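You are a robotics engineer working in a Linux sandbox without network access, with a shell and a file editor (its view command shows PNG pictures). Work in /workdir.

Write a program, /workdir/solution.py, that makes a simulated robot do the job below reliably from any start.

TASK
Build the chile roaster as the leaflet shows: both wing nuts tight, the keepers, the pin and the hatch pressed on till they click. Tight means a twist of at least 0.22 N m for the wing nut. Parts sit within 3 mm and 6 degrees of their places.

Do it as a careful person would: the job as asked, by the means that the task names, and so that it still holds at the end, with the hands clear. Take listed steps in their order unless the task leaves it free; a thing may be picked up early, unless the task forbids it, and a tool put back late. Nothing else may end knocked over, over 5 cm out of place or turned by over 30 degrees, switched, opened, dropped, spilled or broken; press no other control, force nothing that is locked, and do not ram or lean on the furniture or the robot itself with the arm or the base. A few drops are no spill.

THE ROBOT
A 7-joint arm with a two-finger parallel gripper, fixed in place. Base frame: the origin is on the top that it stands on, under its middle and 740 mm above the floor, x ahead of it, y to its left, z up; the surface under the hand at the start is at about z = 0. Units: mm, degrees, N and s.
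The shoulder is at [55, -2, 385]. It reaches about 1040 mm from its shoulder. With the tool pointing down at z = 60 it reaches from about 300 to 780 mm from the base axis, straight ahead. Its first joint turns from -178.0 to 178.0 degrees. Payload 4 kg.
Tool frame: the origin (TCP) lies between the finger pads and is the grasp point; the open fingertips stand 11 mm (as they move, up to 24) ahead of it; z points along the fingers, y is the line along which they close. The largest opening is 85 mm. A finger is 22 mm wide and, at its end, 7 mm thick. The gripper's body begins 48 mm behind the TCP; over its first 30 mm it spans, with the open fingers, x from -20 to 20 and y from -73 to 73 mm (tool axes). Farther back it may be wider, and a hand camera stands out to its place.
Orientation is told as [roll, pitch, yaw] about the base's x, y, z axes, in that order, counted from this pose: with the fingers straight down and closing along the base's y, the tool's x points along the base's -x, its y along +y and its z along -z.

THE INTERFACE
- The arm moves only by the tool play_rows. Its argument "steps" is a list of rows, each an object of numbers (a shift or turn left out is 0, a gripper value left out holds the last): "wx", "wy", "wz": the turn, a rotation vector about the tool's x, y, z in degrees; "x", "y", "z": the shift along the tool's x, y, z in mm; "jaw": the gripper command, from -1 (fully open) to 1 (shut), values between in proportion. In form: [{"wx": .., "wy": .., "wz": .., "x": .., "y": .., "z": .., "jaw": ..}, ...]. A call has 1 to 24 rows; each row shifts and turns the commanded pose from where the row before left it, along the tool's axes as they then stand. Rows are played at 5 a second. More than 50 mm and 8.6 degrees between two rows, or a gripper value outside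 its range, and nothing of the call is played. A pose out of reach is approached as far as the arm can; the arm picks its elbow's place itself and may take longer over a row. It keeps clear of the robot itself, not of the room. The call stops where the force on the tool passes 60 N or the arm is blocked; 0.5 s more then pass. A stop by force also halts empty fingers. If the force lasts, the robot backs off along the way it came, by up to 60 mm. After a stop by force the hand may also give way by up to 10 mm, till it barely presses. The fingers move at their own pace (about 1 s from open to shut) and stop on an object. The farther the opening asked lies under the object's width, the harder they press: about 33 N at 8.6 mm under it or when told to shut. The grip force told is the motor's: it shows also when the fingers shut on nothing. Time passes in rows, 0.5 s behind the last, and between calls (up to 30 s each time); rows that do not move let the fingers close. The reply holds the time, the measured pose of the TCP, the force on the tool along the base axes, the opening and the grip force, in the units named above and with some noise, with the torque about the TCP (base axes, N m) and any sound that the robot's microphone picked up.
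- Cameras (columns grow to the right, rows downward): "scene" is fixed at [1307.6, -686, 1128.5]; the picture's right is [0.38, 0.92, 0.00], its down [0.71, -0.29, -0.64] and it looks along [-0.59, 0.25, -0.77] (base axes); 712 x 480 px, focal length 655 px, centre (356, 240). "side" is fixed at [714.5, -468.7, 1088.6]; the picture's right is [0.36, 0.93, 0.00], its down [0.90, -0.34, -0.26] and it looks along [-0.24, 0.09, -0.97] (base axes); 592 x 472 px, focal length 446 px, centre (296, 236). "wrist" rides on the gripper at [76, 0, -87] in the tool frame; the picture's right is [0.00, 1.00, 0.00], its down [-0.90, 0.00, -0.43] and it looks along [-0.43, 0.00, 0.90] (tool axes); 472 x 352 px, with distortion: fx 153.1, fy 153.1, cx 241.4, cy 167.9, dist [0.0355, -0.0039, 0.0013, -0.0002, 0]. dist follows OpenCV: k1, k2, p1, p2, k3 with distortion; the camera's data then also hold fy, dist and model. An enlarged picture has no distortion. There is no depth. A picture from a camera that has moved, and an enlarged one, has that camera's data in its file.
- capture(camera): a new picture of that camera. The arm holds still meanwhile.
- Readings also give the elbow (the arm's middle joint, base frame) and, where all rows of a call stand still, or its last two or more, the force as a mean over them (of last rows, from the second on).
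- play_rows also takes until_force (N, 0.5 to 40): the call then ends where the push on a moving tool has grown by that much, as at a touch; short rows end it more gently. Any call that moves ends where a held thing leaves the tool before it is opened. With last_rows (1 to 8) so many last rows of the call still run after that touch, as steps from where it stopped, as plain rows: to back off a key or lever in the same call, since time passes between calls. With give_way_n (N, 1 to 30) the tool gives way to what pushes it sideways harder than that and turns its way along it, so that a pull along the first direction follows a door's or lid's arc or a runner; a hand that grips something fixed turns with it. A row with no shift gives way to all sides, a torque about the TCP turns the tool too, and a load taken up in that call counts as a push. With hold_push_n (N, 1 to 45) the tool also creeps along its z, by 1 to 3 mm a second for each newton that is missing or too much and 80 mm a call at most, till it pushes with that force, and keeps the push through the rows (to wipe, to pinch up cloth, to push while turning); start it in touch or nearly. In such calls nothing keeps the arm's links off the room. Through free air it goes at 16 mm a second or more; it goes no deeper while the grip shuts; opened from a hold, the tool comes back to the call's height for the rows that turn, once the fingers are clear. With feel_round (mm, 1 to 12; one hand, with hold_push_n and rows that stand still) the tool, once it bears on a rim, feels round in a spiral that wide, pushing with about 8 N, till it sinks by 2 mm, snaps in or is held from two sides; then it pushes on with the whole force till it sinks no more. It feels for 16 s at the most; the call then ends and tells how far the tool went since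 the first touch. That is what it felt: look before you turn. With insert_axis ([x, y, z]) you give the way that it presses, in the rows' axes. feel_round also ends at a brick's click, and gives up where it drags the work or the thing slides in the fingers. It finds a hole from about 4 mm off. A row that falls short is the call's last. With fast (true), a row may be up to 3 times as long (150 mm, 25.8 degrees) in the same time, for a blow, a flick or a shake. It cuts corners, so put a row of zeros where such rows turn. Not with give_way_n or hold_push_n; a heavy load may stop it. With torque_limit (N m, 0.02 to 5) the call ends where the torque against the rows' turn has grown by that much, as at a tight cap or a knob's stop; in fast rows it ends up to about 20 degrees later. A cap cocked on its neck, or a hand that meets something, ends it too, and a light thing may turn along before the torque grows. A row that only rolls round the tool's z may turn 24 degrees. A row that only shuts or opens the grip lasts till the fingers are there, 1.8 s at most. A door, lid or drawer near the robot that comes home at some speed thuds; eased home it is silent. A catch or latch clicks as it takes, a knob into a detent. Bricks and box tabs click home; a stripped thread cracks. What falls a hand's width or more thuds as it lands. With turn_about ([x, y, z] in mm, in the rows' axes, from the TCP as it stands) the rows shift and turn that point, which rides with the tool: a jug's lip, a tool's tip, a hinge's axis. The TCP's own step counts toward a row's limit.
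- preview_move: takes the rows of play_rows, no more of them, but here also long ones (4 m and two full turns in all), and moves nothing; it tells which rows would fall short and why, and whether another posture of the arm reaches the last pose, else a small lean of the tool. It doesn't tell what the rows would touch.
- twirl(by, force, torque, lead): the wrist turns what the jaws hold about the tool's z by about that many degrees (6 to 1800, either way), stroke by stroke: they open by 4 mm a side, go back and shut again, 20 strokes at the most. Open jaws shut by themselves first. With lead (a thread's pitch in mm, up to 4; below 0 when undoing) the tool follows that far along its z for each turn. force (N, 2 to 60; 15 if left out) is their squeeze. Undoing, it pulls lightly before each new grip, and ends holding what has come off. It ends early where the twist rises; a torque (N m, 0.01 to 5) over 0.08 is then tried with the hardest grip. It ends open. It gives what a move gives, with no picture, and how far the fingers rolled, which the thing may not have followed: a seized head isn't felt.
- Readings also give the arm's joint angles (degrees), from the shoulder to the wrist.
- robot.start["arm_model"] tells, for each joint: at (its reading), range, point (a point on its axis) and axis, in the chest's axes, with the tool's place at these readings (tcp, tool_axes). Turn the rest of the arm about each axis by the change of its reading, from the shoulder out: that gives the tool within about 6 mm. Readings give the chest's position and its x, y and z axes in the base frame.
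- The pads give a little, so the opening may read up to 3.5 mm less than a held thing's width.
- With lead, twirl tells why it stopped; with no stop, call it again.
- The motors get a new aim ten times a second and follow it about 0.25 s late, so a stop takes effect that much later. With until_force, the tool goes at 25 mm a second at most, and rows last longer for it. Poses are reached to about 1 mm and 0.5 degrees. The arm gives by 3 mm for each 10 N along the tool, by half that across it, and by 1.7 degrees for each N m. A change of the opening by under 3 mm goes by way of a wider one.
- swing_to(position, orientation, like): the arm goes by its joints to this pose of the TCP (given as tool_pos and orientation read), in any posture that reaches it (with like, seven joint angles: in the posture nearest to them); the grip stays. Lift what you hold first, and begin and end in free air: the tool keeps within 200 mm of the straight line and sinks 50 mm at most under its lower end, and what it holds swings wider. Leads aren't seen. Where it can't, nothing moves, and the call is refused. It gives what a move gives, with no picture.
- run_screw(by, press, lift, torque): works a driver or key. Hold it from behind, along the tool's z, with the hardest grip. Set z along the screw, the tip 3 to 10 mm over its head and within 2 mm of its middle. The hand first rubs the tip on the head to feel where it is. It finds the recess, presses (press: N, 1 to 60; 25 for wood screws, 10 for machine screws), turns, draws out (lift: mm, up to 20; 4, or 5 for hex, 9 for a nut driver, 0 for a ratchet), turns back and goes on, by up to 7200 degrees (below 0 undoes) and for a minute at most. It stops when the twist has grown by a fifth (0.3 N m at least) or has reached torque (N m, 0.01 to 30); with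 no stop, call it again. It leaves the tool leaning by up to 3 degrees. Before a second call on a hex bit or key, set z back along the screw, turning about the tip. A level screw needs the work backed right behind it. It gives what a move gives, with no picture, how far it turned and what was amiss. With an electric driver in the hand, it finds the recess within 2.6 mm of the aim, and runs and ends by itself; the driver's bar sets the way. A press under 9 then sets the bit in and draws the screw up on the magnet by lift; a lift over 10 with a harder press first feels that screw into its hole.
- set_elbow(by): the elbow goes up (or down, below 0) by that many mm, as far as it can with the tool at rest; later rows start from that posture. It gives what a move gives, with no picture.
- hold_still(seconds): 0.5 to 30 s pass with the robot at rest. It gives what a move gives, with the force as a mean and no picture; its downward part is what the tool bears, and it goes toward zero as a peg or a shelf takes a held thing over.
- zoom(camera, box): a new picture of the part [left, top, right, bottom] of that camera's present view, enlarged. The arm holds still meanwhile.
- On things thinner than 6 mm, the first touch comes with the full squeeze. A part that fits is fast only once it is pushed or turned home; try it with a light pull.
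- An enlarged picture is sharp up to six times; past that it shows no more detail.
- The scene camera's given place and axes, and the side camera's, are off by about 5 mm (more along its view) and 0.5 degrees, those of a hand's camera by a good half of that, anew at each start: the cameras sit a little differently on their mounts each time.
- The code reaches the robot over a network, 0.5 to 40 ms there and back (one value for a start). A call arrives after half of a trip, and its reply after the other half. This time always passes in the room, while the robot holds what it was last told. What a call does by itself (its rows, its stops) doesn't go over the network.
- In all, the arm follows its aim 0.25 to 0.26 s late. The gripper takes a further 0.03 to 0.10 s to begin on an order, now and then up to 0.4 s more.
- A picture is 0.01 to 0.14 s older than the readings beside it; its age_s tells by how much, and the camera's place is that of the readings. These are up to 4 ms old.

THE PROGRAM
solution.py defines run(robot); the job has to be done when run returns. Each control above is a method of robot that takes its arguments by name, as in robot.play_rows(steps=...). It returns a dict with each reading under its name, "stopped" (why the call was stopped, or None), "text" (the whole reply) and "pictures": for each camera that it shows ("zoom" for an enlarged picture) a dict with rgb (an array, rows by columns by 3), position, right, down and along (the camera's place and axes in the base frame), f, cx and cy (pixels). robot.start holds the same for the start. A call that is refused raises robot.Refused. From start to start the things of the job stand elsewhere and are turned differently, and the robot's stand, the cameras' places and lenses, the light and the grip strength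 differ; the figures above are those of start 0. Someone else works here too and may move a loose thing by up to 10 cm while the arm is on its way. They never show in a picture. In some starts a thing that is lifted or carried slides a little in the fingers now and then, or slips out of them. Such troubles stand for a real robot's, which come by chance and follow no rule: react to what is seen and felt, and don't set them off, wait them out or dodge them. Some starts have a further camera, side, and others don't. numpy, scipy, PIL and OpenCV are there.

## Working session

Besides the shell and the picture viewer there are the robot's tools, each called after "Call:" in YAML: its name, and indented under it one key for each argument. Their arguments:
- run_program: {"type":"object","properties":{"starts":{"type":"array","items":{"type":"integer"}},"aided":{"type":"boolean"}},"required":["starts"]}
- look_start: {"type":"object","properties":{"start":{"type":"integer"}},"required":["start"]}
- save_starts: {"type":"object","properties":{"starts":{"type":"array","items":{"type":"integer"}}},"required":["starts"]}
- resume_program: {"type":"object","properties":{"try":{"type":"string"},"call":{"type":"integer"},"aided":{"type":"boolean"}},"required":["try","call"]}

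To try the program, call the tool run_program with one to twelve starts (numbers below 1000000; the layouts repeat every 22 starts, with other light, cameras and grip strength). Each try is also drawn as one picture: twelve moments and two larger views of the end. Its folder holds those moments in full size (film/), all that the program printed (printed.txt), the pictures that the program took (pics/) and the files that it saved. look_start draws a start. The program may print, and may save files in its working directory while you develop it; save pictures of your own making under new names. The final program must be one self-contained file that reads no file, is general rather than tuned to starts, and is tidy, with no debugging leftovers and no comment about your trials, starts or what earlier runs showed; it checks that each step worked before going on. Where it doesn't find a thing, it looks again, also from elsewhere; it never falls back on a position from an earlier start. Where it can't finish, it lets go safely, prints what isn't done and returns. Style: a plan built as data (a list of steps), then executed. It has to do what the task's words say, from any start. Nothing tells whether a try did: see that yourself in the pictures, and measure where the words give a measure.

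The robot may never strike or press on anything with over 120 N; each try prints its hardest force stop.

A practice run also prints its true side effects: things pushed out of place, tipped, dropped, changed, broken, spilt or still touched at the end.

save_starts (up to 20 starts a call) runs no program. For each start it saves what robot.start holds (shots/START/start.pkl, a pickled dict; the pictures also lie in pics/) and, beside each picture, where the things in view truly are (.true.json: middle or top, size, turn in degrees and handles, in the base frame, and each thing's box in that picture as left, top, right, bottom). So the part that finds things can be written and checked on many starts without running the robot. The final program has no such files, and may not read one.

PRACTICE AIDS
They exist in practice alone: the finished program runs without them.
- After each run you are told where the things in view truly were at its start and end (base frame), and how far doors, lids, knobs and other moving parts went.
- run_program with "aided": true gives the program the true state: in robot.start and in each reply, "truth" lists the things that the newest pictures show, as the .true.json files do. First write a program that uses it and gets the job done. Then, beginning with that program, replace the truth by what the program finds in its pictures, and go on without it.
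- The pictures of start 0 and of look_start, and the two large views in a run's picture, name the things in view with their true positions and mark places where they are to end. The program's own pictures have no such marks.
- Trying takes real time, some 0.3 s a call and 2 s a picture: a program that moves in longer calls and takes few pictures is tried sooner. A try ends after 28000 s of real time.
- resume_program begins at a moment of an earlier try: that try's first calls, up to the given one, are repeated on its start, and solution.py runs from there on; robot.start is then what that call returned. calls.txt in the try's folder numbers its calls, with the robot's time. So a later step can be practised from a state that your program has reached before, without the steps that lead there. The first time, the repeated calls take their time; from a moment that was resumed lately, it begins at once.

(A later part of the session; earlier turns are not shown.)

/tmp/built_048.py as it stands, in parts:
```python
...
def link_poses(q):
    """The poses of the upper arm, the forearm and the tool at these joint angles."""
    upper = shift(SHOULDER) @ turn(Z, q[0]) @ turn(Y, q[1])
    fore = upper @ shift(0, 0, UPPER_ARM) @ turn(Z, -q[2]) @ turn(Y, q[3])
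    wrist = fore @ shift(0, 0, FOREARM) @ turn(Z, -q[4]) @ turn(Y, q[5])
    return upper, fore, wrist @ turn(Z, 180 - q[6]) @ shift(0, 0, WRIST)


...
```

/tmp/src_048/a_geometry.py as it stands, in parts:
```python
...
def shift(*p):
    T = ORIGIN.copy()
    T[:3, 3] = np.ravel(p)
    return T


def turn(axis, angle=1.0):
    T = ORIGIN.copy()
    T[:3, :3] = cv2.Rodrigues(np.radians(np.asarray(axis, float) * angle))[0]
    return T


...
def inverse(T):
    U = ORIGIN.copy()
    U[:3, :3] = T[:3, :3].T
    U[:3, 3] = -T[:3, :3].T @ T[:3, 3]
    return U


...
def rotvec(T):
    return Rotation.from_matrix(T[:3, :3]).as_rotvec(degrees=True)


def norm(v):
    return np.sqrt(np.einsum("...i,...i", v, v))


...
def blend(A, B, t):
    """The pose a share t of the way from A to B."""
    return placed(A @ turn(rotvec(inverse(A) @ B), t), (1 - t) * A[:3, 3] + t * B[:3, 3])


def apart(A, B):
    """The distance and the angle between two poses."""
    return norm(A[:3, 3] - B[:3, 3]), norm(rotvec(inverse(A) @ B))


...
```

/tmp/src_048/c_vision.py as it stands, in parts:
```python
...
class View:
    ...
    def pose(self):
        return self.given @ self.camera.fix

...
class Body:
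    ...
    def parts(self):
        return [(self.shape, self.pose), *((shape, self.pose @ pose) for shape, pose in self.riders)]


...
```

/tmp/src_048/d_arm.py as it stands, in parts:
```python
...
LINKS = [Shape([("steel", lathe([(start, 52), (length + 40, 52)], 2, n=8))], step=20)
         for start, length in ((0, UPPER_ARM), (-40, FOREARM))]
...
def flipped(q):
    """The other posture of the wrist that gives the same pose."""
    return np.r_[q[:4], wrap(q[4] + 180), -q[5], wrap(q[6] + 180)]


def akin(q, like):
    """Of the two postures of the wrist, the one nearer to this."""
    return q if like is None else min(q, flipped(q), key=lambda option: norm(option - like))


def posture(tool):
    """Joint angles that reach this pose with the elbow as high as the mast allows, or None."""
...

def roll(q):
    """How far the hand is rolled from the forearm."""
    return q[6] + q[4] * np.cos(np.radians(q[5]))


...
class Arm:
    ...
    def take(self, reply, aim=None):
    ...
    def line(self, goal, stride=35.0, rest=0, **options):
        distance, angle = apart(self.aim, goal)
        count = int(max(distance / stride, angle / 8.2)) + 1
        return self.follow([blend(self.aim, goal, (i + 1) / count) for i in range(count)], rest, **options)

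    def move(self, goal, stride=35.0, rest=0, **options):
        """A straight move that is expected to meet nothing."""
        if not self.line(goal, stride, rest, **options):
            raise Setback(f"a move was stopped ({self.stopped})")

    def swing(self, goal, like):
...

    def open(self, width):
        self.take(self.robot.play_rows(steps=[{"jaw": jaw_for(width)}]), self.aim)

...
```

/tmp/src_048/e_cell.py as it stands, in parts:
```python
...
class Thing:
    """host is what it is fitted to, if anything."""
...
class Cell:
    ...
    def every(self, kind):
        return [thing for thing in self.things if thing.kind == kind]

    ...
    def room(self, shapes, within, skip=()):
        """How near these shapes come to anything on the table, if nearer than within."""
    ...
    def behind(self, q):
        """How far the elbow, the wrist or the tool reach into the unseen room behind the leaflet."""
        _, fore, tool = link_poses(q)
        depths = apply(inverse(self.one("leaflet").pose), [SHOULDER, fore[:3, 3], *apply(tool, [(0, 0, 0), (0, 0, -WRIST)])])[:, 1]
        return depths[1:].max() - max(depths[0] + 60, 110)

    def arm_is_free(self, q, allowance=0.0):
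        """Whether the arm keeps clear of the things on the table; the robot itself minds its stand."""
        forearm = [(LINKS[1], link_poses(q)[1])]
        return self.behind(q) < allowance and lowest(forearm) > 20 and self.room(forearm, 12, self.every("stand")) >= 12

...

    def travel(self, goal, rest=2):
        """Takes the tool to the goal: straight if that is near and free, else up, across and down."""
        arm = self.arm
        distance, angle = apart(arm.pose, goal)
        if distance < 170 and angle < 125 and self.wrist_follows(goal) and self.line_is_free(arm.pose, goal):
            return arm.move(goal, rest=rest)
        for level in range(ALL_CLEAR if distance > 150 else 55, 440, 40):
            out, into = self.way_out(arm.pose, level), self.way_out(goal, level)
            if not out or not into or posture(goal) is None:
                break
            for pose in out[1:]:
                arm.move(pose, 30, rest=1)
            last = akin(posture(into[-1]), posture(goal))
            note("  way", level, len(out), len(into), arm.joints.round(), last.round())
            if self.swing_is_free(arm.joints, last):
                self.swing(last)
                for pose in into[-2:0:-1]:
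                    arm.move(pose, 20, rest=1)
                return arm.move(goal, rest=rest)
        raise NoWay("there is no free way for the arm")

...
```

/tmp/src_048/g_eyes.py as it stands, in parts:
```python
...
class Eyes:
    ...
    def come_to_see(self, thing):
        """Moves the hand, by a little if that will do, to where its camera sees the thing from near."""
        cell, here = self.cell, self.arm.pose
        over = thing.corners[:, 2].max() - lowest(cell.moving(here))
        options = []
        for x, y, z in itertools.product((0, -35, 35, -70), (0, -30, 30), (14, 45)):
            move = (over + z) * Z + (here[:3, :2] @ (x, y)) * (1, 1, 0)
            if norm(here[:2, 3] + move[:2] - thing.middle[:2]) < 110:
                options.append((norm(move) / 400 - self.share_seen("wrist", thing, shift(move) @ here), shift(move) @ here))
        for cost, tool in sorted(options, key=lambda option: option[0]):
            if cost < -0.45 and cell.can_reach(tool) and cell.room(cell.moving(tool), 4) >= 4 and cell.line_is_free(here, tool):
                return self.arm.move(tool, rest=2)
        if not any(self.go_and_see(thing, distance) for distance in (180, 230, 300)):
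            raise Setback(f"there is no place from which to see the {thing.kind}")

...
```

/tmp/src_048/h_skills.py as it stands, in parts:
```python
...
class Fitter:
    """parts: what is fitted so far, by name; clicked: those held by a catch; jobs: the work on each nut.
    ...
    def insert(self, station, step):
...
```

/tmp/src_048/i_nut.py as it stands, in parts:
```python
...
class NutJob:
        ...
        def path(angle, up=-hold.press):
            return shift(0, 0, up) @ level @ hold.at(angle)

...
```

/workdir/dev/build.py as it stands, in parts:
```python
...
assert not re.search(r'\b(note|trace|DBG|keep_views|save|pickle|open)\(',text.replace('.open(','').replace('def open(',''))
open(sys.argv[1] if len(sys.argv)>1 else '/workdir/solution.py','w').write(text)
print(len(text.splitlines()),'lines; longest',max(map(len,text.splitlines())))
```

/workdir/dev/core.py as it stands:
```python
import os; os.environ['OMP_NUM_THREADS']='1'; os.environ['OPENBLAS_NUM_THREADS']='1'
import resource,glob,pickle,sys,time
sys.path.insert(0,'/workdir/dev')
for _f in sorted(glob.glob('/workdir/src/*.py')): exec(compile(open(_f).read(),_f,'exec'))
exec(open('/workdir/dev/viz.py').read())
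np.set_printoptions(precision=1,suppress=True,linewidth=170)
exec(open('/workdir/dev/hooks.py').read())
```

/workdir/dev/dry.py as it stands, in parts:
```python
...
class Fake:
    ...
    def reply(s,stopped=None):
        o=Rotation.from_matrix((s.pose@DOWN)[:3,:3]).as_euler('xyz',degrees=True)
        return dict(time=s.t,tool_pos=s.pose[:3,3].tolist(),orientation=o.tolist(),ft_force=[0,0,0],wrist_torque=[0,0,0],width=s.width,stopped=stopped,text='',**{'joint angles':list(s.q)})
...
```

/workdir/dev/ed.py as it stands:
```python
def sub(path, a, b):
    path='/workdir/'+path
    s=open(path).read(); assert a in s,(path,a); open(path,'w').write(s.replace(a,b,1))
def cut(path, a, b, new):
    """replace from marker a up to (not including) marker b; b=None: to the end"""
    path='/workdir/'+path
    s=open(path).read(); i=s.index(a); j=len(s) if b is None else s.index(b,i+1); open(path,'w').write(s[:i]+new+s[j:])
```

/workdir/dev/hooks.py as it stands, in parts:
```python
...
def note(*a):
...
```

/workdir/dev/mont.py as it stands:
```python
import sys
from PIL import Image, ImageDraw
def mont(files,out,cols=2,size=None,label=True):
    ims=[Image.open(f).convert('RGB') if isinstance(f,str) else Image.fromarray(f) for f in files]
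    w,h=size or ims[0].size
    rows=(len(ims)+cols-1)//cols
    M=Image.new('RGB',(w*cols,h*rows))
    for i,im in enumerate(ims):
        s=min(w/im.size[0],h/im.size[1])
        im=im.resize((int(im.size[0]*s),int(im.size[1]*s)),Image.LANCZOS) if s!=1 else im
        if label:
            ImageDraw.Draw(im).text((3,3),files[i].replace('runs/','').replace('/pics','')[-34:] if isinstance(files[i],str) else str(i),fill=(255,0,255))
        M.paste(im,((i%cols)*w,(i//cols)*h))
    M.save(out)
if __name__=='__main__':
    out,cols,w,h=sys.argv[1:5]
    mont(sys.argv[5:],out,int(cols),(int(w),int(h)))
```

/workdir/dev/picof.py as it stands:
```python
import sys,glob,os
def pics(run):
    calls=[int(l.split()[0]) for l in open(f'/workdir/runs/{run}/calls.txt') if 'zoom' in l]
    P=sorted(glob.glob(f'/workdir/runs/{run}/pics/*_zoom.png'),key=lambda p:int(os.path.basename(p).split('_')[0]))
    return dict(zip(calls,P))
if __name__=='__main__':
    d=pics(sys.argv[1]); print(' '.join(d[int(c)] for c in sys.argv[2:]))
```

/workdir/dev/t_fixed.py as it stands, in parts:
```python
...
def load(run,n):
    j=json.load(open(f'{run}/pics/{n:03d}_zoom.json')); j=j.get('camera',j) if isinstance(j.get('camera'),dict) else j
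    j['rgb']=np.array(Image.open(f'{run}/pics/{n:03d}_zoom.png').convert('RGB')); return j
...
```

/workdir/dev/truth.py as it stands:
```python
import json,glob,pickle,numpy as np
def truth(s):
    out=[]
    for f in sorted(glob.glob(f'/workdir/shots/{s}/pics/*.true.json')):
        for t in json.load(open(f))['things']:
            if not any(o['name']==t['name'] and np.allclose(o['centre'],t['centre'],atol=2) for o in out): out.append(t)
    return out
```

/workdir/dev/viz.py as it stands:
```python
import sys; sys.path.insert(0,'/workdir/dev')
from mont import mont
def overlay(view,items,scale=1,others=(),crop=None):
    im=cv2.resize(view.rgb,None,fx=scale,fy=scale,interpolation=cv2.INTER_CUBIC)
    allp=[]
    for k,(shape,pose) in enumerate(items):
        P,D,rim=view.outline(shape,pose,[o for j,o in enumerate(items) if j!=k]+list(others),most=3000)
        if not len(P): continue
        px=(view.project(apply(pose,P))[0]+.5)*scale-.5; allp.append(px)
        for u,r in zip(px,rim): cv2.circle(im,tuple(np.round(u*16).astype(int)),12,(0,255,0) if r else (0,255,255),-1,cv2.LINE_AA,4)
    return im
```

```bash
cd /workdir; cp /tmp/built_048.py solution.py; cat src/g_survey.py; python dev/mont.py /tmp/m.png 3 600 440 $(ls runs/055_start200/pics/*.png | tail -6)
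```

```text
# ----------------------------------------------------------------------------
# Taking stock of the table: at the start, and whenever something is amiss.
# ----------------------------------------------------------------------------

STOCK = ["base", "leaflet", "drum", "holder", "upright", "upright", "spreader", "hatch", "crank", "keeper", "keeper", "pin", "nut", "nut"]
MAYBE, LIKELY, SURE = 0.3, 0.45, 0.62
LOOKOUTS = [[(-320, 0), (0, 0), (320, 0)], [(470, 60), (160, -130), (-160, -130), (-470, 60)], [(-300, 130), (0, 130), (300, 130)]]


class Survey:
    def __init__(self, eyes):
        self.eyes, self.cell, self.arm = eyes, eyes.cell, eyes.arm

    def missing(self):
        return [kind for i, kind in enumerate(STOCK) if STOCK[:i].count(kind) >= len(self.cell.every(kind))]

    def spot(self, kind, clues, scenery):
        """How sure it is that the clues show a thing of this kind, and its pose."""
        cell, poses, rng = self.cell, None, np.random.default_rng(0)
        around = cell.one("base").pose if cell.every("base") else shift(450, 0, 0) @ turn(Z, 90)
        if kind == "leaflet":
            sides = around @ moves(rng.choice([0, 180], (8000, 1)) * Z, 0)
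            poses = sides @ moves(rng.uniform(-35, 35, (8000, 1)) * Z, rng.uniform((-220, 110, 0), (220, 420, 0), (8000, 3)))
        bounds = (750, 480) if kind == "base" else (640, 520 if kind == "leaflet" else 400)

        def allowed(points):
            if cell.table is not None:
                return cell.inside(points) > -130
            return (np.abs(apply(inverse(around), points)[:, :2]) < bounds).all(1)

        score, pose = locate(kind, clues, scenery, allowed, poses)
        note("spot", kind, score, pose is not None and apply(pose, SHAPES[kind].middle), pose is not None and pose[2, :3])
        return score, pose

    def look_closer(self, thing, score):
        """Finds a doubtful thing anew in close pictures; returns how sure it is then."""
        if not any(self.eyes.go_and_see(thing, distance, ALL_CLEAR) for distance in (270, 330, 400)):
            return score
        scenery = self.cell.scenery(thing)
        clues = [Clues(view, scenery, 0.7) for view in self.eyes.close_ups(thing, 85)]
        near, pose = locate(thing.kind, clues, scenery, lambda points: norm(points - thing.middle) < 30 + thing.shape.radius / 2)
        note("closer", thing.kind, near, pose is not None and apply(pose, thing.shape.middle), pose is not None and pose[2, :3])
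        if near > LIKELY:
            thing.pose = pose
        return (score + 2 * near) / 3

    def add(self, kind, clues, doubtful=False):
        """Adds a thing of this kind that the clues show plainly or, if doubtful, that a closer look bears out."""
        cell, masks, found = self.cell, [clue.free.copy() for clue in clues], False
        for _ in range(3 if doubtful else 1):
            score, pose = self.spot(kind, clues, cell.scenery())
            if score < MAYBE:
                break
            thing = Thing(kind, pose, cell.one("stand") if kind == "base" else None)
            cell.things.append(thing)
            if doubtful:
                with contextlib.suppress(Setback):
                    found = self.look_closer(thing, score) > LIKELY
            else:
                found = score > (LIKELY if kind in ("base", "leaflet") else SURE) and thing.lies_flat
            if found:
                break
            cell.things.remove(thing)
            for clue in clues:
                clue.hide(thing.shape, pose, wholly=True)
        for clue, mask in zip(clues, masks):
            clue.free = mask
            if found:
                clue.hide(thing.shape, thing.pose)
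        return found

    def first_look(self):
        """Finds the base and the leaflet well enough for the arm to move; returns the fixed cameras' views."""
        cell, arm = self.cell, self.arm
        for height in (350, 450, 550):
            arm.move(placed(arm.pose, (*arm.pose[:2, 3], max(arm.pose[2, 3], height))), rest=2)
            views = [self.eyes.panorama(name) for name in self.eyes.fixed]
            for view in views if height == 350 else [*views, self.eyes.panorama("wrist")]:
                clues = [Clues(view, cell.scenery())]
                if all(self.add(kind, clues) for kind in self.missing() if kind in ("base", "leaflet")):
                    return views
        raise Setback(f"the {self.missing()[0]} isn't found")

    def calibrate(self):
        """Corrects the hand's camera, and places the base, by views of it from several sides."""
        eyes, base, views = self.eyes, self.cell.one("base"), []
        for spin in np.array([110, 0, -110]) * (1 if self.arm.joints[6] < 0 else -1):
            if any(eyes.go_and_see(base, distance, ALL_CLEAR, [spin * share]) for share in (1, 0.7) for distance in (290, 360)):
                views.append(eyes.zoom("wrist", base.corners, 25))
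        body = Body(base.shape, base.pose, (0.02, 0.02, 3, 15, 15, 0.05))
        fit([body], views, self.cell.scenery(base), reach=30)
        fit([body], views, self.cell.scenery(base), [eyes.cameras["wrist"]], 10)
        trace("calibrate", [body], views, [base.pose])
        if len(views) < 2 or body.support < SEEN:
            raise Setback("the hand's camera doesn't see the base")
        base.pose = body.pose

    def align(self, views, kinds, reach):
        """Corrects the fixed cameras by the things of these kinds."""
        things = [thing for kind in kinds for thing in self.cell.every(kind) if thing.lies_flat]
        bodies = [Body(thing.shape, thing.pose, (0.01,) * 6 if thing.host else (0.02, 0.02, 2, 4, 4, 0.05)) for thing in things]
        fit(bodies, views, self.cell.scenery(*things), [self.eyes.cameras[name] for name in self.eyes.fixed], reach)
        trace("align", bodies, views, [thing.pose for thing in things])
        for thing, body in zip(things, bodies):
            thing.pose = body.pose

    def look_down_on(self, places, distance=420):
        """The hand's views of these places on the table."""
        patches = [Thing("spreader", placed(self.cell.one("base").pose, (*place[:2], 125))) for place in places]
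        return [self.eyes.panorama("wrist") for patch in patches if self.eyes.go_and_see(patch, distance - 125, ALL_CLEAR + 30)]

    def tour(self, lookouts):
        places = apply(self.cell.one("base").pose, prism(lookouts, 2, [0]))
        return self.look_down_on(min(places, places[::-1], key=lambda order: norm(order[0] - self.arm.pose[:3, 3])))

    def search(self, views, kinds=STOCK, rounds=(False, True)):
        clues = [Clues(view, self.cell.scenery()) for view in views] if self.missing() else []
        for doubtful in rounds:
            for kind in self.missing():
                if kind in kinds:
                    self.add(kind, clues, doubtful)

    def search_on(self):
        """Looks again from other places for as long as something is missing."""
        for lookouts in LOOKOUTS[::-1]:
            if self.missing():
                self.search(self.tour(lookouts) + [self.eyes.panorama(name) for name in self.eyes.fixed])

    def begin(self):
        cell = self.cell
        cell.things = cell.every("stand")
        views = self.first_look()
        self.calibrate()
        self.align(views, ["base"], 30)
        views += self.tour(LOOKOUTS[0])
        base, leaflet = cell.one("base"), cell.one("leaflet")
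        score, pose = self.spot("leaflet", [Clues(view, cell.scenery(leaflet)) for view in views], cell.scenery(leaflet))
        leaflet.pose = pose if score > LIKELY else leaflet.pose
        if leaflet.pose[:3, 0] @ base.pose[:3, 0] < 0:
            base.pose = base.pose @ turn(Z, 180)
        large = ["base", "drum", "holder", "upright", "spreader", "hatch"]
        self.search(views, large, [False])
        self.align(views, large, 6)
        self.search(views)
        self.search_on()
        cell.note_table()
        keep_views(views)

    def recheck(self, place):
        """Checks the build and the loose things against new views round this place, and finds what has moved."""
        cell, eyes, base = self.cell, self.eyes, self.cell.one("base")
        views = self.look_down_on([place], 330) + [eyes.panorama(name) for name in eyes.fixed]
        if not eyes.refit_build(views):
            loose = cell.scenery(*(thing for thing in cell.things if thing.host))
            score, pose = self.spot("base", [Clues(view, loose) for view in views], loose)
            if score > MAYBE:
                cell.move(base, pose if pose[:3, 0] @ base.pose[:3, 0] > 0 else pose @ turn(Z, 180))
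                eyes.refit_build(views)
        for thing in [thing for thing in cell.things if thing.kind not in ("stand", "base", "leaflet") and thing.lies_flat]:
            body = eyes.refit(thing, views, (0.01,) * 6, reach=2)
            if body.samples > 40 and body.support < SEEN:
                cell.things.remove(thing)
        self.search(views)
        self.search_on()
```

View /tmp/m.png

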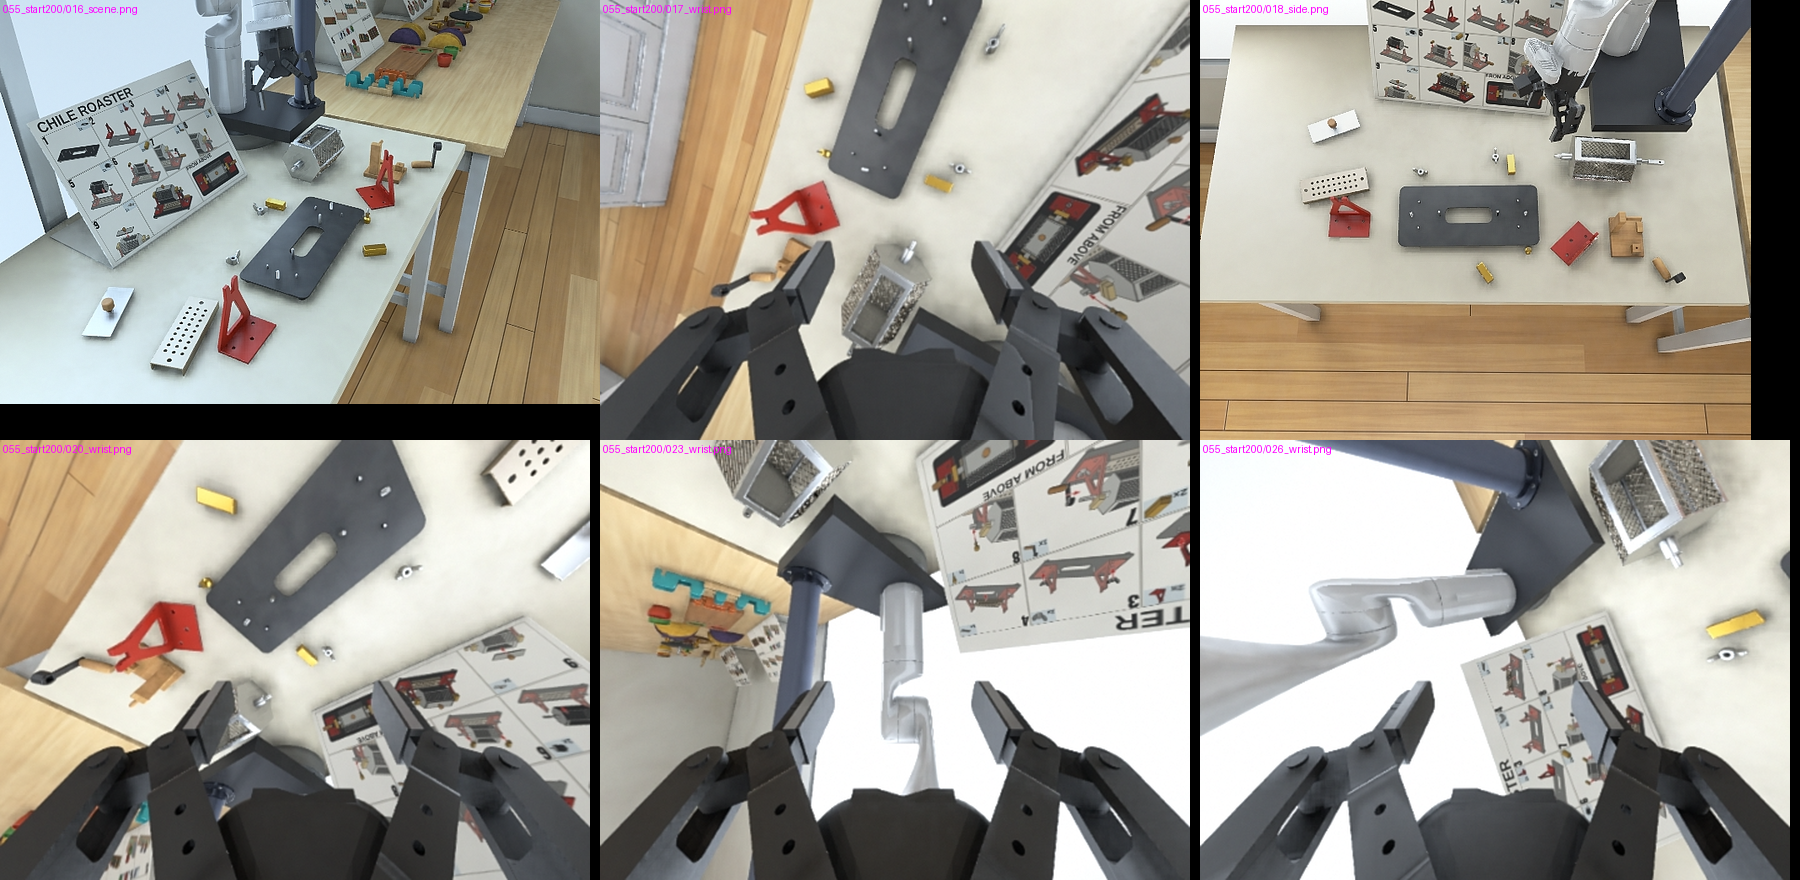

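```bash
cd /workdir; cat > solution.py <<'E'
exec(open('/workdir/dev/core.py').read())
from picof import pics
def run(robot):
    d=pics('048_start200'); f=Fitter(robot); arm=f.arm; cell=f.cell
    def cam(j):
        P=np.eye(4); P[:3,:3]=Rotation.from_matrix(np.array([j['right'],j['down'],j['along']]).T).as_matrix(); P[:3,3]=j['position']; return P
    M=inverse(arm.pose)@cam(robot.start['pictures']['wrist'])
    T={c:cam(json.load(open(d[c][:-3]+'json')))@inverse(M) for c in (927,939,955,958,964)}
    def show(t): print(t,arm.pose[:3,3].round(),arm.joints.round(),arm.stopped)
    B=shift(381,401,0)@turn(Z,-178); base=Thing('base',B); base.host=cell.one('stand'); cell.things.append(base); f.parts['base']=base
    cell.things.append(Thing('leaflet',shift(402,25,0)@turn(Z,174)@shift(0,-96,0)))
    for st in PLAN:
        if isinstance(st,Fit) and st.kind not in('pin','hatch','crank'):
            t=Thing(st.kind,f.parts[st.host].pose@st.place); t.host=f.parts[st.host]; f.parts[st.name]=t; cell.things.append(t)
    for branch in (0,1):
      try:
        if branch==0:
            up=shift(0,0,150)@T[927]; cell.swing(akin(posture(up),posture(T[927]))); show('from'); arm.open(20); cell.travel(T[939])
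        else:
            arm.line(shift(0,0,40)@arm.pose); up=shift(0,0,110)@T[939]; cell.swing(akin(posture(up),flipped(posture(T[939])))); show('up'); arm.move(T[939],rest=2)
        show(939)
        on=shift(42,2,0)@T[939]; arm.move(on,1.5); show('on'); arm.move(on@shift(0,0,-STAND_OFF),15,rest=2); show('off')
        for c in (955,958,955): arm.move(T[c],rest=2); show(c)
      except Setback: show('stop')
E
```

```text
(no output)
```

Call:
run_program:
  starts: [200]
  aided: true

```text
start 200: the program ran to its end; ended at 61 s after 24 calls; force stops 0; side effects: none; picture: runs/056_start200/film.png
truly, at the start (base frame, mm): roaster base middle [393.0, 393.0, 19.0], turned -179.0 degrees; roaster upright middle [161.0, 454.0, 56.0], turned -46.0 degrees; roaster upright middle [658.0, 414.0, 56.0], turned 90.0 degrees; flame spreader middle [697.0, 323.0, 8.0], turned -167.0 degrees; mesh drum middle [81.0, 272.0, 46.0], turned 176.0 degrees; crank middle [-30.0, 518.0, 35.0], turned -61.0 degrees; wing nut middle [503.0, 289.0, 11.0], turned -13.0 degrees; axle keeper middle [296.0, 270.0, 9.0], turned -177.0 degrees; wing nut middle [332.0, 251.0, 11.0], turned 91.0 degrees; axle keeper middle [356.0, 522.0, 9.0], turned -145.0 degrees; drum hatch middle [713.0, 173.0, 15.0], turned 22.0 degrees; linch pin middle [261.0, 473.0, 19.0], turned 37.0 degrees; crank holder middle [45.0, 440.0, 46.0], turned 180.0 degrees
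truly, at the end (base frame, mm): roaster base middle [393.0, 393.0, 19.0], turned -179.0 degrees; roaster upright middle [161.0, 454.0, 56.0], turned -46.0 degrees; roaster upright middle [658.0, 414.0, 56.0], turned 90.0 degrees; flame spreader middle [697.0, 323.0, 8.0], turned -167.0 degrees; mesh drum middle [81.0, 272.0, 46.0], turned 176.0 degrees; crank middle [-30.0, 518.0, 35.0], turned -61.0 degrees; wing nut middle [503.0, 289.0, 11.0], turned -13.0 degrees; axle keeper middle [296.0, 270.0, 9.0], turned -177.0 degrees; wing nut middle [332.0, 251.0, 11.0], turned 91.0 degrees; axle keeper middle [356.0, 522.0, 9.0], turned -145.0 degrees; drum hatch middle [713.0, 173.0, 15.0], turned 22.0 degrees; linch pin middle [261.0, 473.0, 19.0], turned 37.0 degrees; crank holder middle [45.0, 440.0, 46.0], turned 180.0 degrees; chile roaster leaflet middle [402.0, 25.0, 133.0], turned 174.0 degrees
from [176. 456. 238.] [ 83.  32. -22. 129. -82. -49. 125.] None
0   way 55 1 2 [83 32 -22 128 -83 -49 126] [59 39 -0 139 36 -27 -93]
939 [214. 382. 126.] [ 53.  39.  -3. 137.  39. -25. -92.] None
on [254. 386. 127.] [ 43.  40.  -9. 132.  48. -19. -94.] None
off [256. 352. 189.] [  20.   32.  -33.  134.   65.   -4. -108.] None
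955 [304. 330. 233.] [-13.  45. -72. 127.  56.  24. -90.] None
958 [270. 304. 196.] [ -4.  37. -53. 136.  66.   5. -99.] None
955 [304. 331. 232.] [-12.  44. -70. 126.  54.  23. -88.] None
up [214. 384. 236.] [ 53.  19.  -3. 132. -71.  17.  15.] None
939 [216. 384. 127.] [  65.   39.   13.  137. -127.   31.   72.] None
on [254. 387. 127.] [  58.   40.   11.  132. -117.   29.   67.] None
off [256. 353. 190.] [ 51.  27.   7. 135. -94.  24.  48.] None
955 [305. 332. 234.] [ 50.  22.  20. 128. -68.  36.  30.] None
958 [271. 304. 198.] [ 44.  25.  12. 138. -85.  31.  51.] None
955 [303. 332. 232.] [ 48.  22.  17. 129. -68.  35.  30.] None
```

```bash
cd /workdir; cp /tmp/built_048.py solution.py; grep -l blocked runs/0[34]*/log.txt runs/0[34]*/printed.txt 2>/dev/null | tr '\n' ' '; echo; grep -h blocked runs/04*/printed.txt | cut -c1-160 | sort | uniq -c; cat > dev/t_ik.py <<'E'
exec(open('/workdir/dev/core.py').read())
def step(q,tool,damp=1e-3,pull=0,W=np.ones(7)):
    for _ in range(3):
        P=link_poses(q)[2]
        err=lambda A,B:np.r_[(B[:3,3]-A[:3,3])/5,rotvec(B@inverse(A))]
        J=np.array([err(P,link_poses(q+0.01*e)[2])/0.01 for e in np.eye(7)]).T*W
        q=q+W*(J.T@np.linalg.solve(J@J.T+damp*np.eye(6),err(P,tool)))
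    return q
for seq in ([[53,39,-3,137,39,-25,-92],[43,40,-9,132,48,-19,-94],[20,32,-33,134,65,-4,-108],[-13,45,-72,127,56,24,-90],[-4,37,-53,136,66,5,-99],[-12,44,-70,126,54,23,-88]],
  [[53,19,-3,132,-71,17,15],[65,39,13,137,-127,31,72],[58,40,11,132,-117,29,67],[51,27,7,135,-94,24,48],[50,22,20,128,-68,36,30],[44,25,12,138,-85,31,51]]):
    seq=np.array(seq,float)
    for a,b in zip(seq,seq[1:]):
        q=a; A,B=link_poses(a)[2],link_poses(b)[2]; t0=time.time()
        for t in np.linspace(0,1,5)[1:]: q=step(q,blend(A,B,t))
        print(b,q.round(),round(time.time()-t0,3))
E
python dev/t_ik.py; cat src/a_geometry.py | sed -n 1,110p
```

```text
runs/042_start105/log.txt runs/043_start133/log.txt runs/043_start149/log.txt runs/032_start30/printed.txt runs/048_start200/printed.txt 
      1 setting the crank true: a move was stopped (stopped in row 3: the arm was blocked (upper arm on something outside); the commanded pose is now the measured one)
[ 43.  40.  -9. 132.  48. -19. -94.] [ 44.  40.  -8. 132.  49. -19. -95.] 0.011
[  20.   32.  -33.  134.   65.   -4. -108.] [  20.   32.  -33.  134.   65.   -4. -108.] 0.011
[-13.  45. -72. 127.  56.  24. -90.] [-13.  46. -73. 127.  58.  25. -92.] 0.011
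[ -4.  37. -53. 136.  66.   5. -99.] [  -4.   37.  -54.  136.   69.    6. -102.] 0.011
[-12.  44. -70. 126.  54.  23. -88.] [-12.  45. -71. 126.  56.  24. -90.] 0.011
[  65.   39.   13.  137. -127.   31.   72.] [  60.   38.    6.  137. -132.   27.   78.] 0.01
[  58.   40.   11.  132. -117.   29.   67.] [  58.   40.   11.  132. -117.   29.   67.] 0.011
[ 51.  27.   7. 135. -94.  24.  48.] [ 50.  27.   6. 135. -94.  24.  48.] 0.01
[ 50.  22.  20. 128. -68.  36.  30.] [ 45.  21.  13. 128. -66.  33.  28.] 0.011
[ 44.  25.  12. 138. -85.  31.  51.] [ 47.  25.  16. 138. -85.  33.  51.] 0.01
import collections
import contextlib
import functools
import heapq
import itertools
import random
import re
from dataclasses import dataclass, field, replace

import cv2
import numpy as np
from scipy.spatial import ConvexHull
from scipy.spatial.transform import Rotation

cv2.setNumThreads(1)

# ----------------------------------------------------------------------------
# Frames: a pose is a 4 x 4 matrix; lengths are in mm and angles in degrees.
# ----------------------------------------------------------------------------

X, Y, Z = np.eye(3)
ORIGIN = np.eye(4)


def shift(*p):
    T = ORIGIN.copy()
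    T[:3, 3] = np.ravel(p)
    return T


def turn(axis, angle=1.0):
    T = ORIGIN.copy()
    T[:3, :3] = cv2.Rodrigues(np.radians(np.asarray(axis, float) * angle))[0]
    return T


def turn_about(point, axis, angle=1.0):
    return shift(point) @ turn(axis, angle) @ shift(-np.asarray(point, float))


def inverse(T):
    U = ORIGIN.copy()
    U[:3, :3] = T[:3, :3].T
    U[:3, 3] = -T[:3, :3].T @ T[:3, 3]
    return U


def apply(T, points):
    return np.asarray(points, float) @ T[:3, :3].T + T[:3, 3]


def rotvec(T):
    return Rotation.from_matrix(T[:3, :3]).as_rotvec(degrees=True)


def norm(v):
    return np.sqrt(np.einsum("...i,...i", v, v))


def cross(a, b):
    (ax, ay, az), (bx, by, bz) = np.transpose(a), np.transpose(b)
    return np.array([ay * bz - az * by, az * bx - ax * bz, ax * by - ay * bx]).T


def unit(v):
    return v / np.maximum(norm(v), 1e-9)[..., None]


def angle_between(a, b):
    return np.degrees(np.arccos(np.clip(np.dot(unit(a), unit(b)), -1, 1)))


def wrap(angle):
    return (angle + 180) % 360 - 180


def frame(y, z, origin=(0, 0, 0)):
    """The pose with this z axis and, as nearly as can be, this y axis."""
    T, z = shift(origin), unit(np.asarray(z, float))
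    x = unit(cross(y, z))
    T[:3, :3] = np.array([x, cross(z, x), z]).T
    return T


def placed(T, position):
    """The pose T, moved without turning to the given position."""
    return shift(np.asarray(position, float) - T[:3, 3]) @ T


def blend(A, B, t):
    """The pose a share t of the way from A to B."""
    return placed(A @ turn(rotvec(inverse(A) @ B), t), (1 - t) * A[:3, 3] + t * B[:3, 3])


def apart(A, B):
    """The distance and the angle between two poses."""
    return norm(A[:3, 3] - B[:3, 3]), norm(rotvec(inverse(A) @ B))


def evenly(items, count):
    return items[np.linspace(0, len(items) - 1, count).astype(int)]


def thinned(poses, angle):
    """The fewest of these poses after the first that lie no more than this angle apart."""
    kept = [poses[0]]
    for pose, following in zip(poses[1:], poses[2:]):
        if apart(kept[-1], following)[1] > angle:
            kept.append(pose)
    return [*kept[1:], poses[-1]]
```

```bash
cd /workdir; grep -B2 -h blocked runs/042_start105/log.txt runs/043_start133/log.txt runs/043_start149/log.txt | cut -c1-190; cat dev/dry.py; cat runs/04[3-7]*/log.txt | grep "  way" | sed 's/.*way [0-9]* [0-9]* [0-9]* \[//; s/\].*//' | awk '{a=$3; b=int((a+95)/10)*10-90; h[b]++} END{for(k=-90;k<=90;k+=10) printf "%d:%d ",k,h[k]}'
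```

```text
224 fit22 nut d [0.03 0.03 -0.08] r [0 0 -9.04] sup 0.92 151 
224 nut at -7.27 5.4 total 186.84
232 stroke 27 -7.27 -92 to -90.02 w 4.1 [-1.2 2.6 -0.7] q3 -40.9 stopped in row 16: the arm was blocked (upper arm 
--
300 fit28 nut d [0.1 -0.22 -0.02] r [0.14 -0.11 174.51] sup 0.85 162 
300 nut at -131.7 4.12 total 651.63
311 stroke 27 48.3 -92 to -90.75 w 3.9 [0 1.4 -1.1] q3 -41.2 stopped in row 24: the arm was blocked (upper arm 
--
410 fit38 nut d [0.12 -0.22 -0.01] r [-0 0 -5.39] sup 0.93 175 
410 nut at 49.07 2.19 total 1335.05
420 stroke 27 49.07 -92 to -90.94 w 4 [-1.3 1.1 -1.2] q3 -42.1 stopped in row 24: the arm was blocked (upper arm 
--
242 fit35 nut d [0.02 0.16 -0.33] r [0 0 -4.37] sup 0.95 157 
242 nut at -23.61 5.07 total 208.41 drag 0.37
251 stroke 27 -23.61 -92 to -90.75 w 4.1 [-3.6 2.2 0.2] q3 -40.3 stopped in row 14: the arm was blocked (upper arm 
--
220 fit24 nut d [0.04 0.17 -0.36] r [-0 -0 -9.82] sup 0.95 150 
220 nut at -8.09 5.09 total 186.85 drag 0.42
229 stroke 27 -8.09 -92 to -90.91 w 4.1 [1.9 -0.4 0.3] q3 -40.8 stopped in row 16: the arm was blocked (upper arm 
"""dry run: planning only, with a kinematic stand-in for the robot"""
exec(open('/workdir/dev/core.py').read())
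from truth import truth
import traceback
class Again(Exception): pass
class Fake:
    class Refused(Exception): pass
    def __init__(s,start): s.start=start; s.t=0
    def reply(s,stopped=None):
        o=Rotation.from_matrix((s.pose@DOWN)[:3,:3]).as_euler('xyz',degrees=True)
        return dict(time=s.t,tool_pos=s.pose[:3,3].tolist(),orientation=o.tolist(),ft_force=[0,0,0],wrist_torque=[0,0,0],width=s.width,stopped=stopped,text='',**{'joint angles':list(s.q)})
    def check(s,what):
        c=s.f.cell; sh=[(hand_at(s.width),s.pose)]
        r=c.room(sh,1,s.skip())
        if c.held and not s.inserting: r=min(r,c.room([(c.held.shape,s.pose@c.in_hand)],1,[t for t in c.things if apart(c.held.pose,s.pose@c.in_hand)[0]<45 and False]) if apart(s.f.source.pose,s.pose@c.in_hand)[0]>s.f.source.stroke+5 else 1)
        if r<0.3:
            s.warn.add(f'{s.step}:{what}:touch')
            note('TOUCH',what,r,[(t.kind,gap(*sh[0],t.shape,t.pose,3),c.held and gap(c.held.shape,s.pose@c.in_hand,t.shape,t.pose,3)) for t in c.things if t is not c.held and min(gap(*sh[0],t.shape,t.pose,3),gap(c.held.shape,s.pose@c.in_hand,t.shape,t.pose,3) if c.held else 3)<1])
        if not c.arm_is_free(s.q,60): s.warn.add(f'{s.step}:{what}:arm')
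    def skip(s): return s.target
    def play_rows(s,steps,**o):
        assert 1<=len(steps)<=24
        for r in steps:
            d=np.array([r.get(k,0) for k in 'xyz']); w=np.array([r.get(k,0) for k in ('wx','wy','wz')]); m=3 if o.get('fast') else 1
            assert norm(d)<=50*m and (norm(w)<=8.6*m or norm(w[:2])<1e-3 and abs(w[2])<=24),(r,o)
            s.pose=s.pose@shift(d)@turn(w); s.t+=max(.2,norm(d)/25 if 'until_force' in o else 0)
            if 'jaw' in r: s.width=max((1-r['jaw'])*42.5,s.stop_at if r['jaw']>0.99 or s.width>=s.stop_at>0 else 0)
            q=posture(s.pose)
            if q is None: s.warn.add(f'{s.step}:unreach'); note('UNREACH',s.q,s.pose[:3,3])
            else:
                if abs(roll(q)-roll(s.q))>100: s.warn.add(f'{s.step}:rolljump'); note('ROLLJUMP',s.q,q)
                if norm(q-s.q)>100: note('JUMP',s.q,q,sys._getframe(2).f_code.co_name,sys._getframe(3).f_code.co_name)
                s.q=min(q,flipped(q),key=lambda x:norm(x-s.q))
            if norm(d)+norm(w)>0: s.check(sys._getframe(3).f_code.co_name+'/'+sys._getframe(4).f_code.co_name)
        s.t+=.5
        return s.reply()
    def swing_to(s,position,orientation,like):
        s.t+=np.abs(np.array(like)-s.q).max()/25+.5; s.q=np.array(like); s.pose=link_poses(s.q)[2]
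        s.pose=placed(ORIGIN,position); s.pose[:3,:3]=Rotation.from_euler('xyz',orientation,degrees=True).as_matrix()@DOWN[:3,:3]
        return s.reply()
def setup(layout,ck=None):
    run=[r for r in sorted(glob.glob('runs/03[5-9]_start*')) if int(r.split('start')[1])%22==layout][0]
    d=pickle.load(open(ck or sorted(glob.glob(run+'/ck_*.pkl'))[0],'rb'))
    r=Fake(d['start']); f=Fitter(r); restore(f,d); f.cell.note_table(); r.f=f; r.pose=d['aim']; r.q=posture(r.pose); r.width=85.; r.stop_at=0; r.warn=set(); r.target=[]; r.inserting=False; r.step=''; r.routes=[]
    f.arm.take(r.reply(),r.pose); _F[0]=f
    e=f.eyes; e.confirm=lambda t:None; e.sight=lambda:None
    e.examine=lambda t:e.come_to_see(t)
    def inspect(t,st): t.pose=st.pose; e.come_to_see(t); r.inserting=False; r.target=[]
    e.inspect=inspect
    th=f.take_hold
    def th2(t): r.stop_at=f.grip.width; r.target=[t]; th(t)
    f.take_hold=th2
    pick=f.pick
    def pick2(t): r.stop_at=f.grip.width; r.target=[t]; r.inserting=False; r.routes.append(f"{angle_between((t.pose@f.grip.pose)[:3,2],-Z):.0f}>{angle_between((f.goal.pose@f.grip.pose)[:3,2],-Z):.0f}"); pick(t)
    f.pick=pick2
    def push(st,force,past,*a,**k):
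        r.inserting=True; f.arm.line(shift(st.way*f.offset(st)[0])@f.arm.aim,2.5,until_force=force); f.arm.sounds+=['snap']; return 0
    f.push=push
    shove=f.shove
    def shove2(ts):
        r.stop_at=0; r.target=list(ts); n=len(f.cell.things); s=[(t,next(f.shoves(t),None)) for t in ts]; shove(ts)
        if all(x[1] is None for x in s):
            if ts[0] in f.cell.things: r.routes.append('holder'); raise Again()
            f.cell.things.append(ts[0])
        elif len(f.cell.things)<n:
            t,(tool,mv)=[x for x in s if x[1] is not None][0]; t.pose=shift(mv-7*unit(mv))@t.pose; f.cell.things.append(t); r.routes.append(f'shove{angle_between(tool[:3,2],-Z):.0f}/{angle_between(mv,(SHOULDER-t.middle)*(1,1,0)):.0f}'); raise Again()
    f.shove=shove2
    return r,f
def nutjob(r,f,step,seat):
    nut=f.parts[step.nut]; j=NutJob(f,nut); j.look=lambda:True; n=0; used=collections.Counter(); r.target=[nut]; r.inserting=True
    stroke=j.stroke
    while j.turned<400 and n<25:
        j.find_nut(); h,a,b=j.best_stroke(False); r.stop_at=3 if h.bears==SNUG else 14; stroke(h,a,b); n+=1
    out=f'{n/j.turned*180:.1f}/half'
    bad=''
    for a in range(-90,90,15):
        nut.pose=j.seat@turn(Z,a)
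        try: h,s0,s1=j.best_stroke(True); bad+=('P' if h.press else 'T' if h.bears==TIGHT else 'c' if h.gain>=0 else 'h').swapcase() if s0-s1+min(0,h.gain)<25 else ('P' if h.press else 'T' if h.bears==TIGHT else 'C' if h.gain>=0 else 'H')
        except Setback: bad+='-'
    f.parts[step.name]=nut
    return out+':'+bad.replace('C','C')
if __name__=='__main__':
  LOG[0]=open('/dev/null','w') if '-v' not in sys.argv else sys.stdout
  for L in [int(a) for a in sys.argv[1:] if a.isdigit()]:
    r,f=setup(L); out=[]; t0=time.time(); T=true_things(truth(L))
    err=[(min([norm((o.middle-t.middle)) for o in T if o.kind==t.kind] or [0]),t.kind) for t in f.cell.things if t.kind not in ('stand','leaflet')]
    out.append('err%.1f%s'%max(err))
    for st in PLAN[1:]:
        r.step=st.name.replace(' ','_'); r.routes=[]; t1=time.time()
        try:
            if isinstance(st,Tighten):
                if '-n' in sys.argv: out.append(nutjob(r,f,st,0))
                else: f.parts[st.name]=f.parts[st.nut]; f.parts[st.nut].pose=f.parts[st.nut].pose@shift(0,0,-6)
            elif isinstance(st,Secure): r.stop_at=0; r.target=list(f.clicked); [f.press_again(t) for t in r.target]
            elif isinstance(st,Touch):
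                t=f.parts[st.part]; r.target=[t]; r.stop_at=f.grip.width; pl=inverse(t.host.pose)@t.pose; t.pose=t.pose@turn(Y,4.5*(t.kind=='crank')); out.append('steer%d'%f.steer(t,pl)); t.pose=t.host.pose@pl
            elif isinstance(st,TidyUp): st.do(f); out+=r.routes
            elif isinstance(st,Fit):
                for _ in range(7):
                    with contextlib.suppress(Again): st.do(f); break
                else: raise Setback('shoves')
                out.append(st.kind[:3]+':'+','.join(r.routes))
        except Setback as e:
            out.append(f'[{st.name}: {e} {r.routes}]')
            if '-v' in sys.argv: traceback.print_exc()
            if isinstance(st,Fit):
                t=f.cell.held or [t for t in f.cell.every(st.kind) if not t.host][0]; f.cell.held=None
                t.host=f.parts[st.host]; t.pose=t.host.pose@st.place; f.parts[st.name]=t
        if time.time()-t1>8: out[-1]+=f'({time.time()-t1:.0f}s)'
    print(L,*out,f'sim {r.t:.0f}',*sorted(r.warn),flush=True)
-90:0 -80:1 -70:13 -60:40 -50:107 -40:155 -30:157 -20:263 -10:380 0:1558 10:222 20:74 30:72 40:36 50:71 60:45 70:20 80:8 90:6 
```

```bash
cd /workdir; python - <<'E'
import sys; sys.path.insert(0,'dev')
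from ed import *
sub('src/d_arm.py','''def roll(q):''','''def followed(q, goal):
    """The posture in which a straight move to the goal ends: the robot turns its joints as little as it can."""
    def error(start, end):
        return np.r_[(end - start)[:3, 3] / 5, rotvec(end @ inverse(start))]

    first = link_poses(q)[2]
    for share in [*np.linspace(0, 1, int(norm(error(first, goal)) / 4) + 2)[1:], 1]:
        tool = link_poses(q)[2]
        J = np.transpose([error(tool, link_poses(q + 0.01 * joint)[2]) / 0.01 for joint in np.eye(7)])
        q = q + J.T @ np.linalg.solve(J @ J.T + 1e-3 * np.eye(6), error(tool, blend(first, goal, share)))
    return q


def roll(q):''')
sub('dev/dry.py','''                s.q=min(q,flipped(q),key=lambda x:norm(x-s.q))
''','''                if norm(d)+norm(w)>0:
                    s.q=followed(s.q,s.pose)
                    if s.q[0]>88: s.q=min(q,flipped(q),key=lambda x:norm(x-s.q))
                    if abs(s.q[6])>175: s.warn.add(f'{s.step}:q7')
''')
sub('dev/dry.py','''        if not c.arm_is_free(s.q,60): s.warn.add(f'{s.step}:{what}:arm')''','''        if not c.arm_is_free(s.q,0):
            fa=[(LINKS[1],link_poses(s.q)[1])]; k=f'{s.step}:{what}'; o=s.arm.get(k,(-99,99)); s.arm[k]=(max(o[0],round(c.behind(s.q))),min(o[1],round(c.room(fa,12,c.every('stand')))))''')
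sub('dev/dry.py','s.start=start; s.t=0','s.start=start; s.t=0; s.arm={}')
sub('dev/dry.py',"*sorted(r.warn),flush","*sorted(r.warn),r.arm,flush")
E
ls runs | grep "03[5-9]" | awk -Ft '{print $3%22}' | sort -n | uniq | tr '\n' ' '; (python dev/dry.py 0 1 2 3 4 5 6 7 8 9 -n > /tmp/d1.txt 2>&1 &  python dev/dry.py 10 11 12 13 14 15 16 17 18 19 -n > /tmp/d2.txt 2>&1; wait); cat /tmp/d1.txt /tmp/d2.txt | sed 's/err.* sim/sim/'
```

```text
0 1 2 3 4 5 6 7 8 9 10 11 12 13 14 15 16 17 18 19 0 sim 721 right_wing_nut:q7 {}
1 sim 608 {}
2 sim 639 {}
3 sim 579 {}
4 sim 745 crank:rolljump tightening_the_right_wing_nut:q7 {'crank:move/travel': (28, 12), 'crank:push/put_down': (28, 12), 'crank:move/let_go': (26, 12), 'crank:move/open_and_leave': (27, 12)}
5 sim 640 {}
6 sim 569 {}
7 sim 667 {}
8 sim 577 {}
9 sim 664 {}
10 sim 577 tightening_the_right_wing_nut:unreach {}
11 sim 677 {}
12 sim 598 {}
13 sim 584 {}
14 sim 590 {}
15 sim 593 {}
16 sim 672 tightening_the_right_wing_nut:unreach {}
17 sim 656 crank:rolljump {}
18 sim 583 {}
19 sim 616 tightening_the_right_wing_nut:rolljump {}
```

```bash
cd /workdir; python - <<'E'
import sys; sys.path.insert(0,'dev')
from ed import *
sub('src/d_arm.py','''    def open(self, width):''','''    def raise_elbow(self):
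        with contextlib.suppress(self.robot.Refused):
            self.take(self.robot.set_elbow(by=200), self.aim)

    def open(self, width):''')
sub('src/e_cell.py','''    def travel(self, goal, rest=2):''','''    def glide(self, goal, stride=35.0, rest=1):
        """A straight move in free air. Where the elbow would swing out too far by itself, it is raised first."""
        if not self.arm_is_free(followed(self.arm.joints, goal)):
            note("  elbow", self.arm.joints.round(), followed(self.arm.joints, goal).round())
            self.arm.raise_elbow()
            note("  raised", self.arm.joints.round(), self.arm.stopped)
        self.arm.move(goal, stride, rest)

    def travel(self, goal, rest=2):''')
s=open('src/e_cell.py').read()
s=s.replace("return arm.move(goal, rest=rest)","return self.glide(goal, rest=rest)").replace("arm.move(pose, 30, rest=1)","self.glide(pose, 30)").replace("arm.move(pose, 20, rest=1)","self.glide(pose, 20)")
open('src/e_cell.py','w').write(s)
sub('src/g_eyes.py','return self.arm.move(tool, rest=2)','return cell.glide(tool, rest=2)')
E
cp runs/056_start200/solution.py solution.py; python - <<'E'
s=open('/workdir/solution.py').read()
s=s.replace("for branch in (0,1)","for branch in (0,)").replace("arm.move(T[c],rest=2); show(c)","cell.glide(T[c],rest=2); show(c)")
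s=s.replace("    for branch","    re_=arm.raise_elbow\n    def re2(): p=arm.pose; re_(); print(arm.reply['text'][:300],apart(p,arm.pose))\n    arm.raise_elbow=re2\n    for branch")
s+="    arm.raise_elbow(); show('again'); arm.raise_elbow(); show('again')\n"
open('/workdir/solution.py','w').write(s)
E
```

```text
(no output)
```

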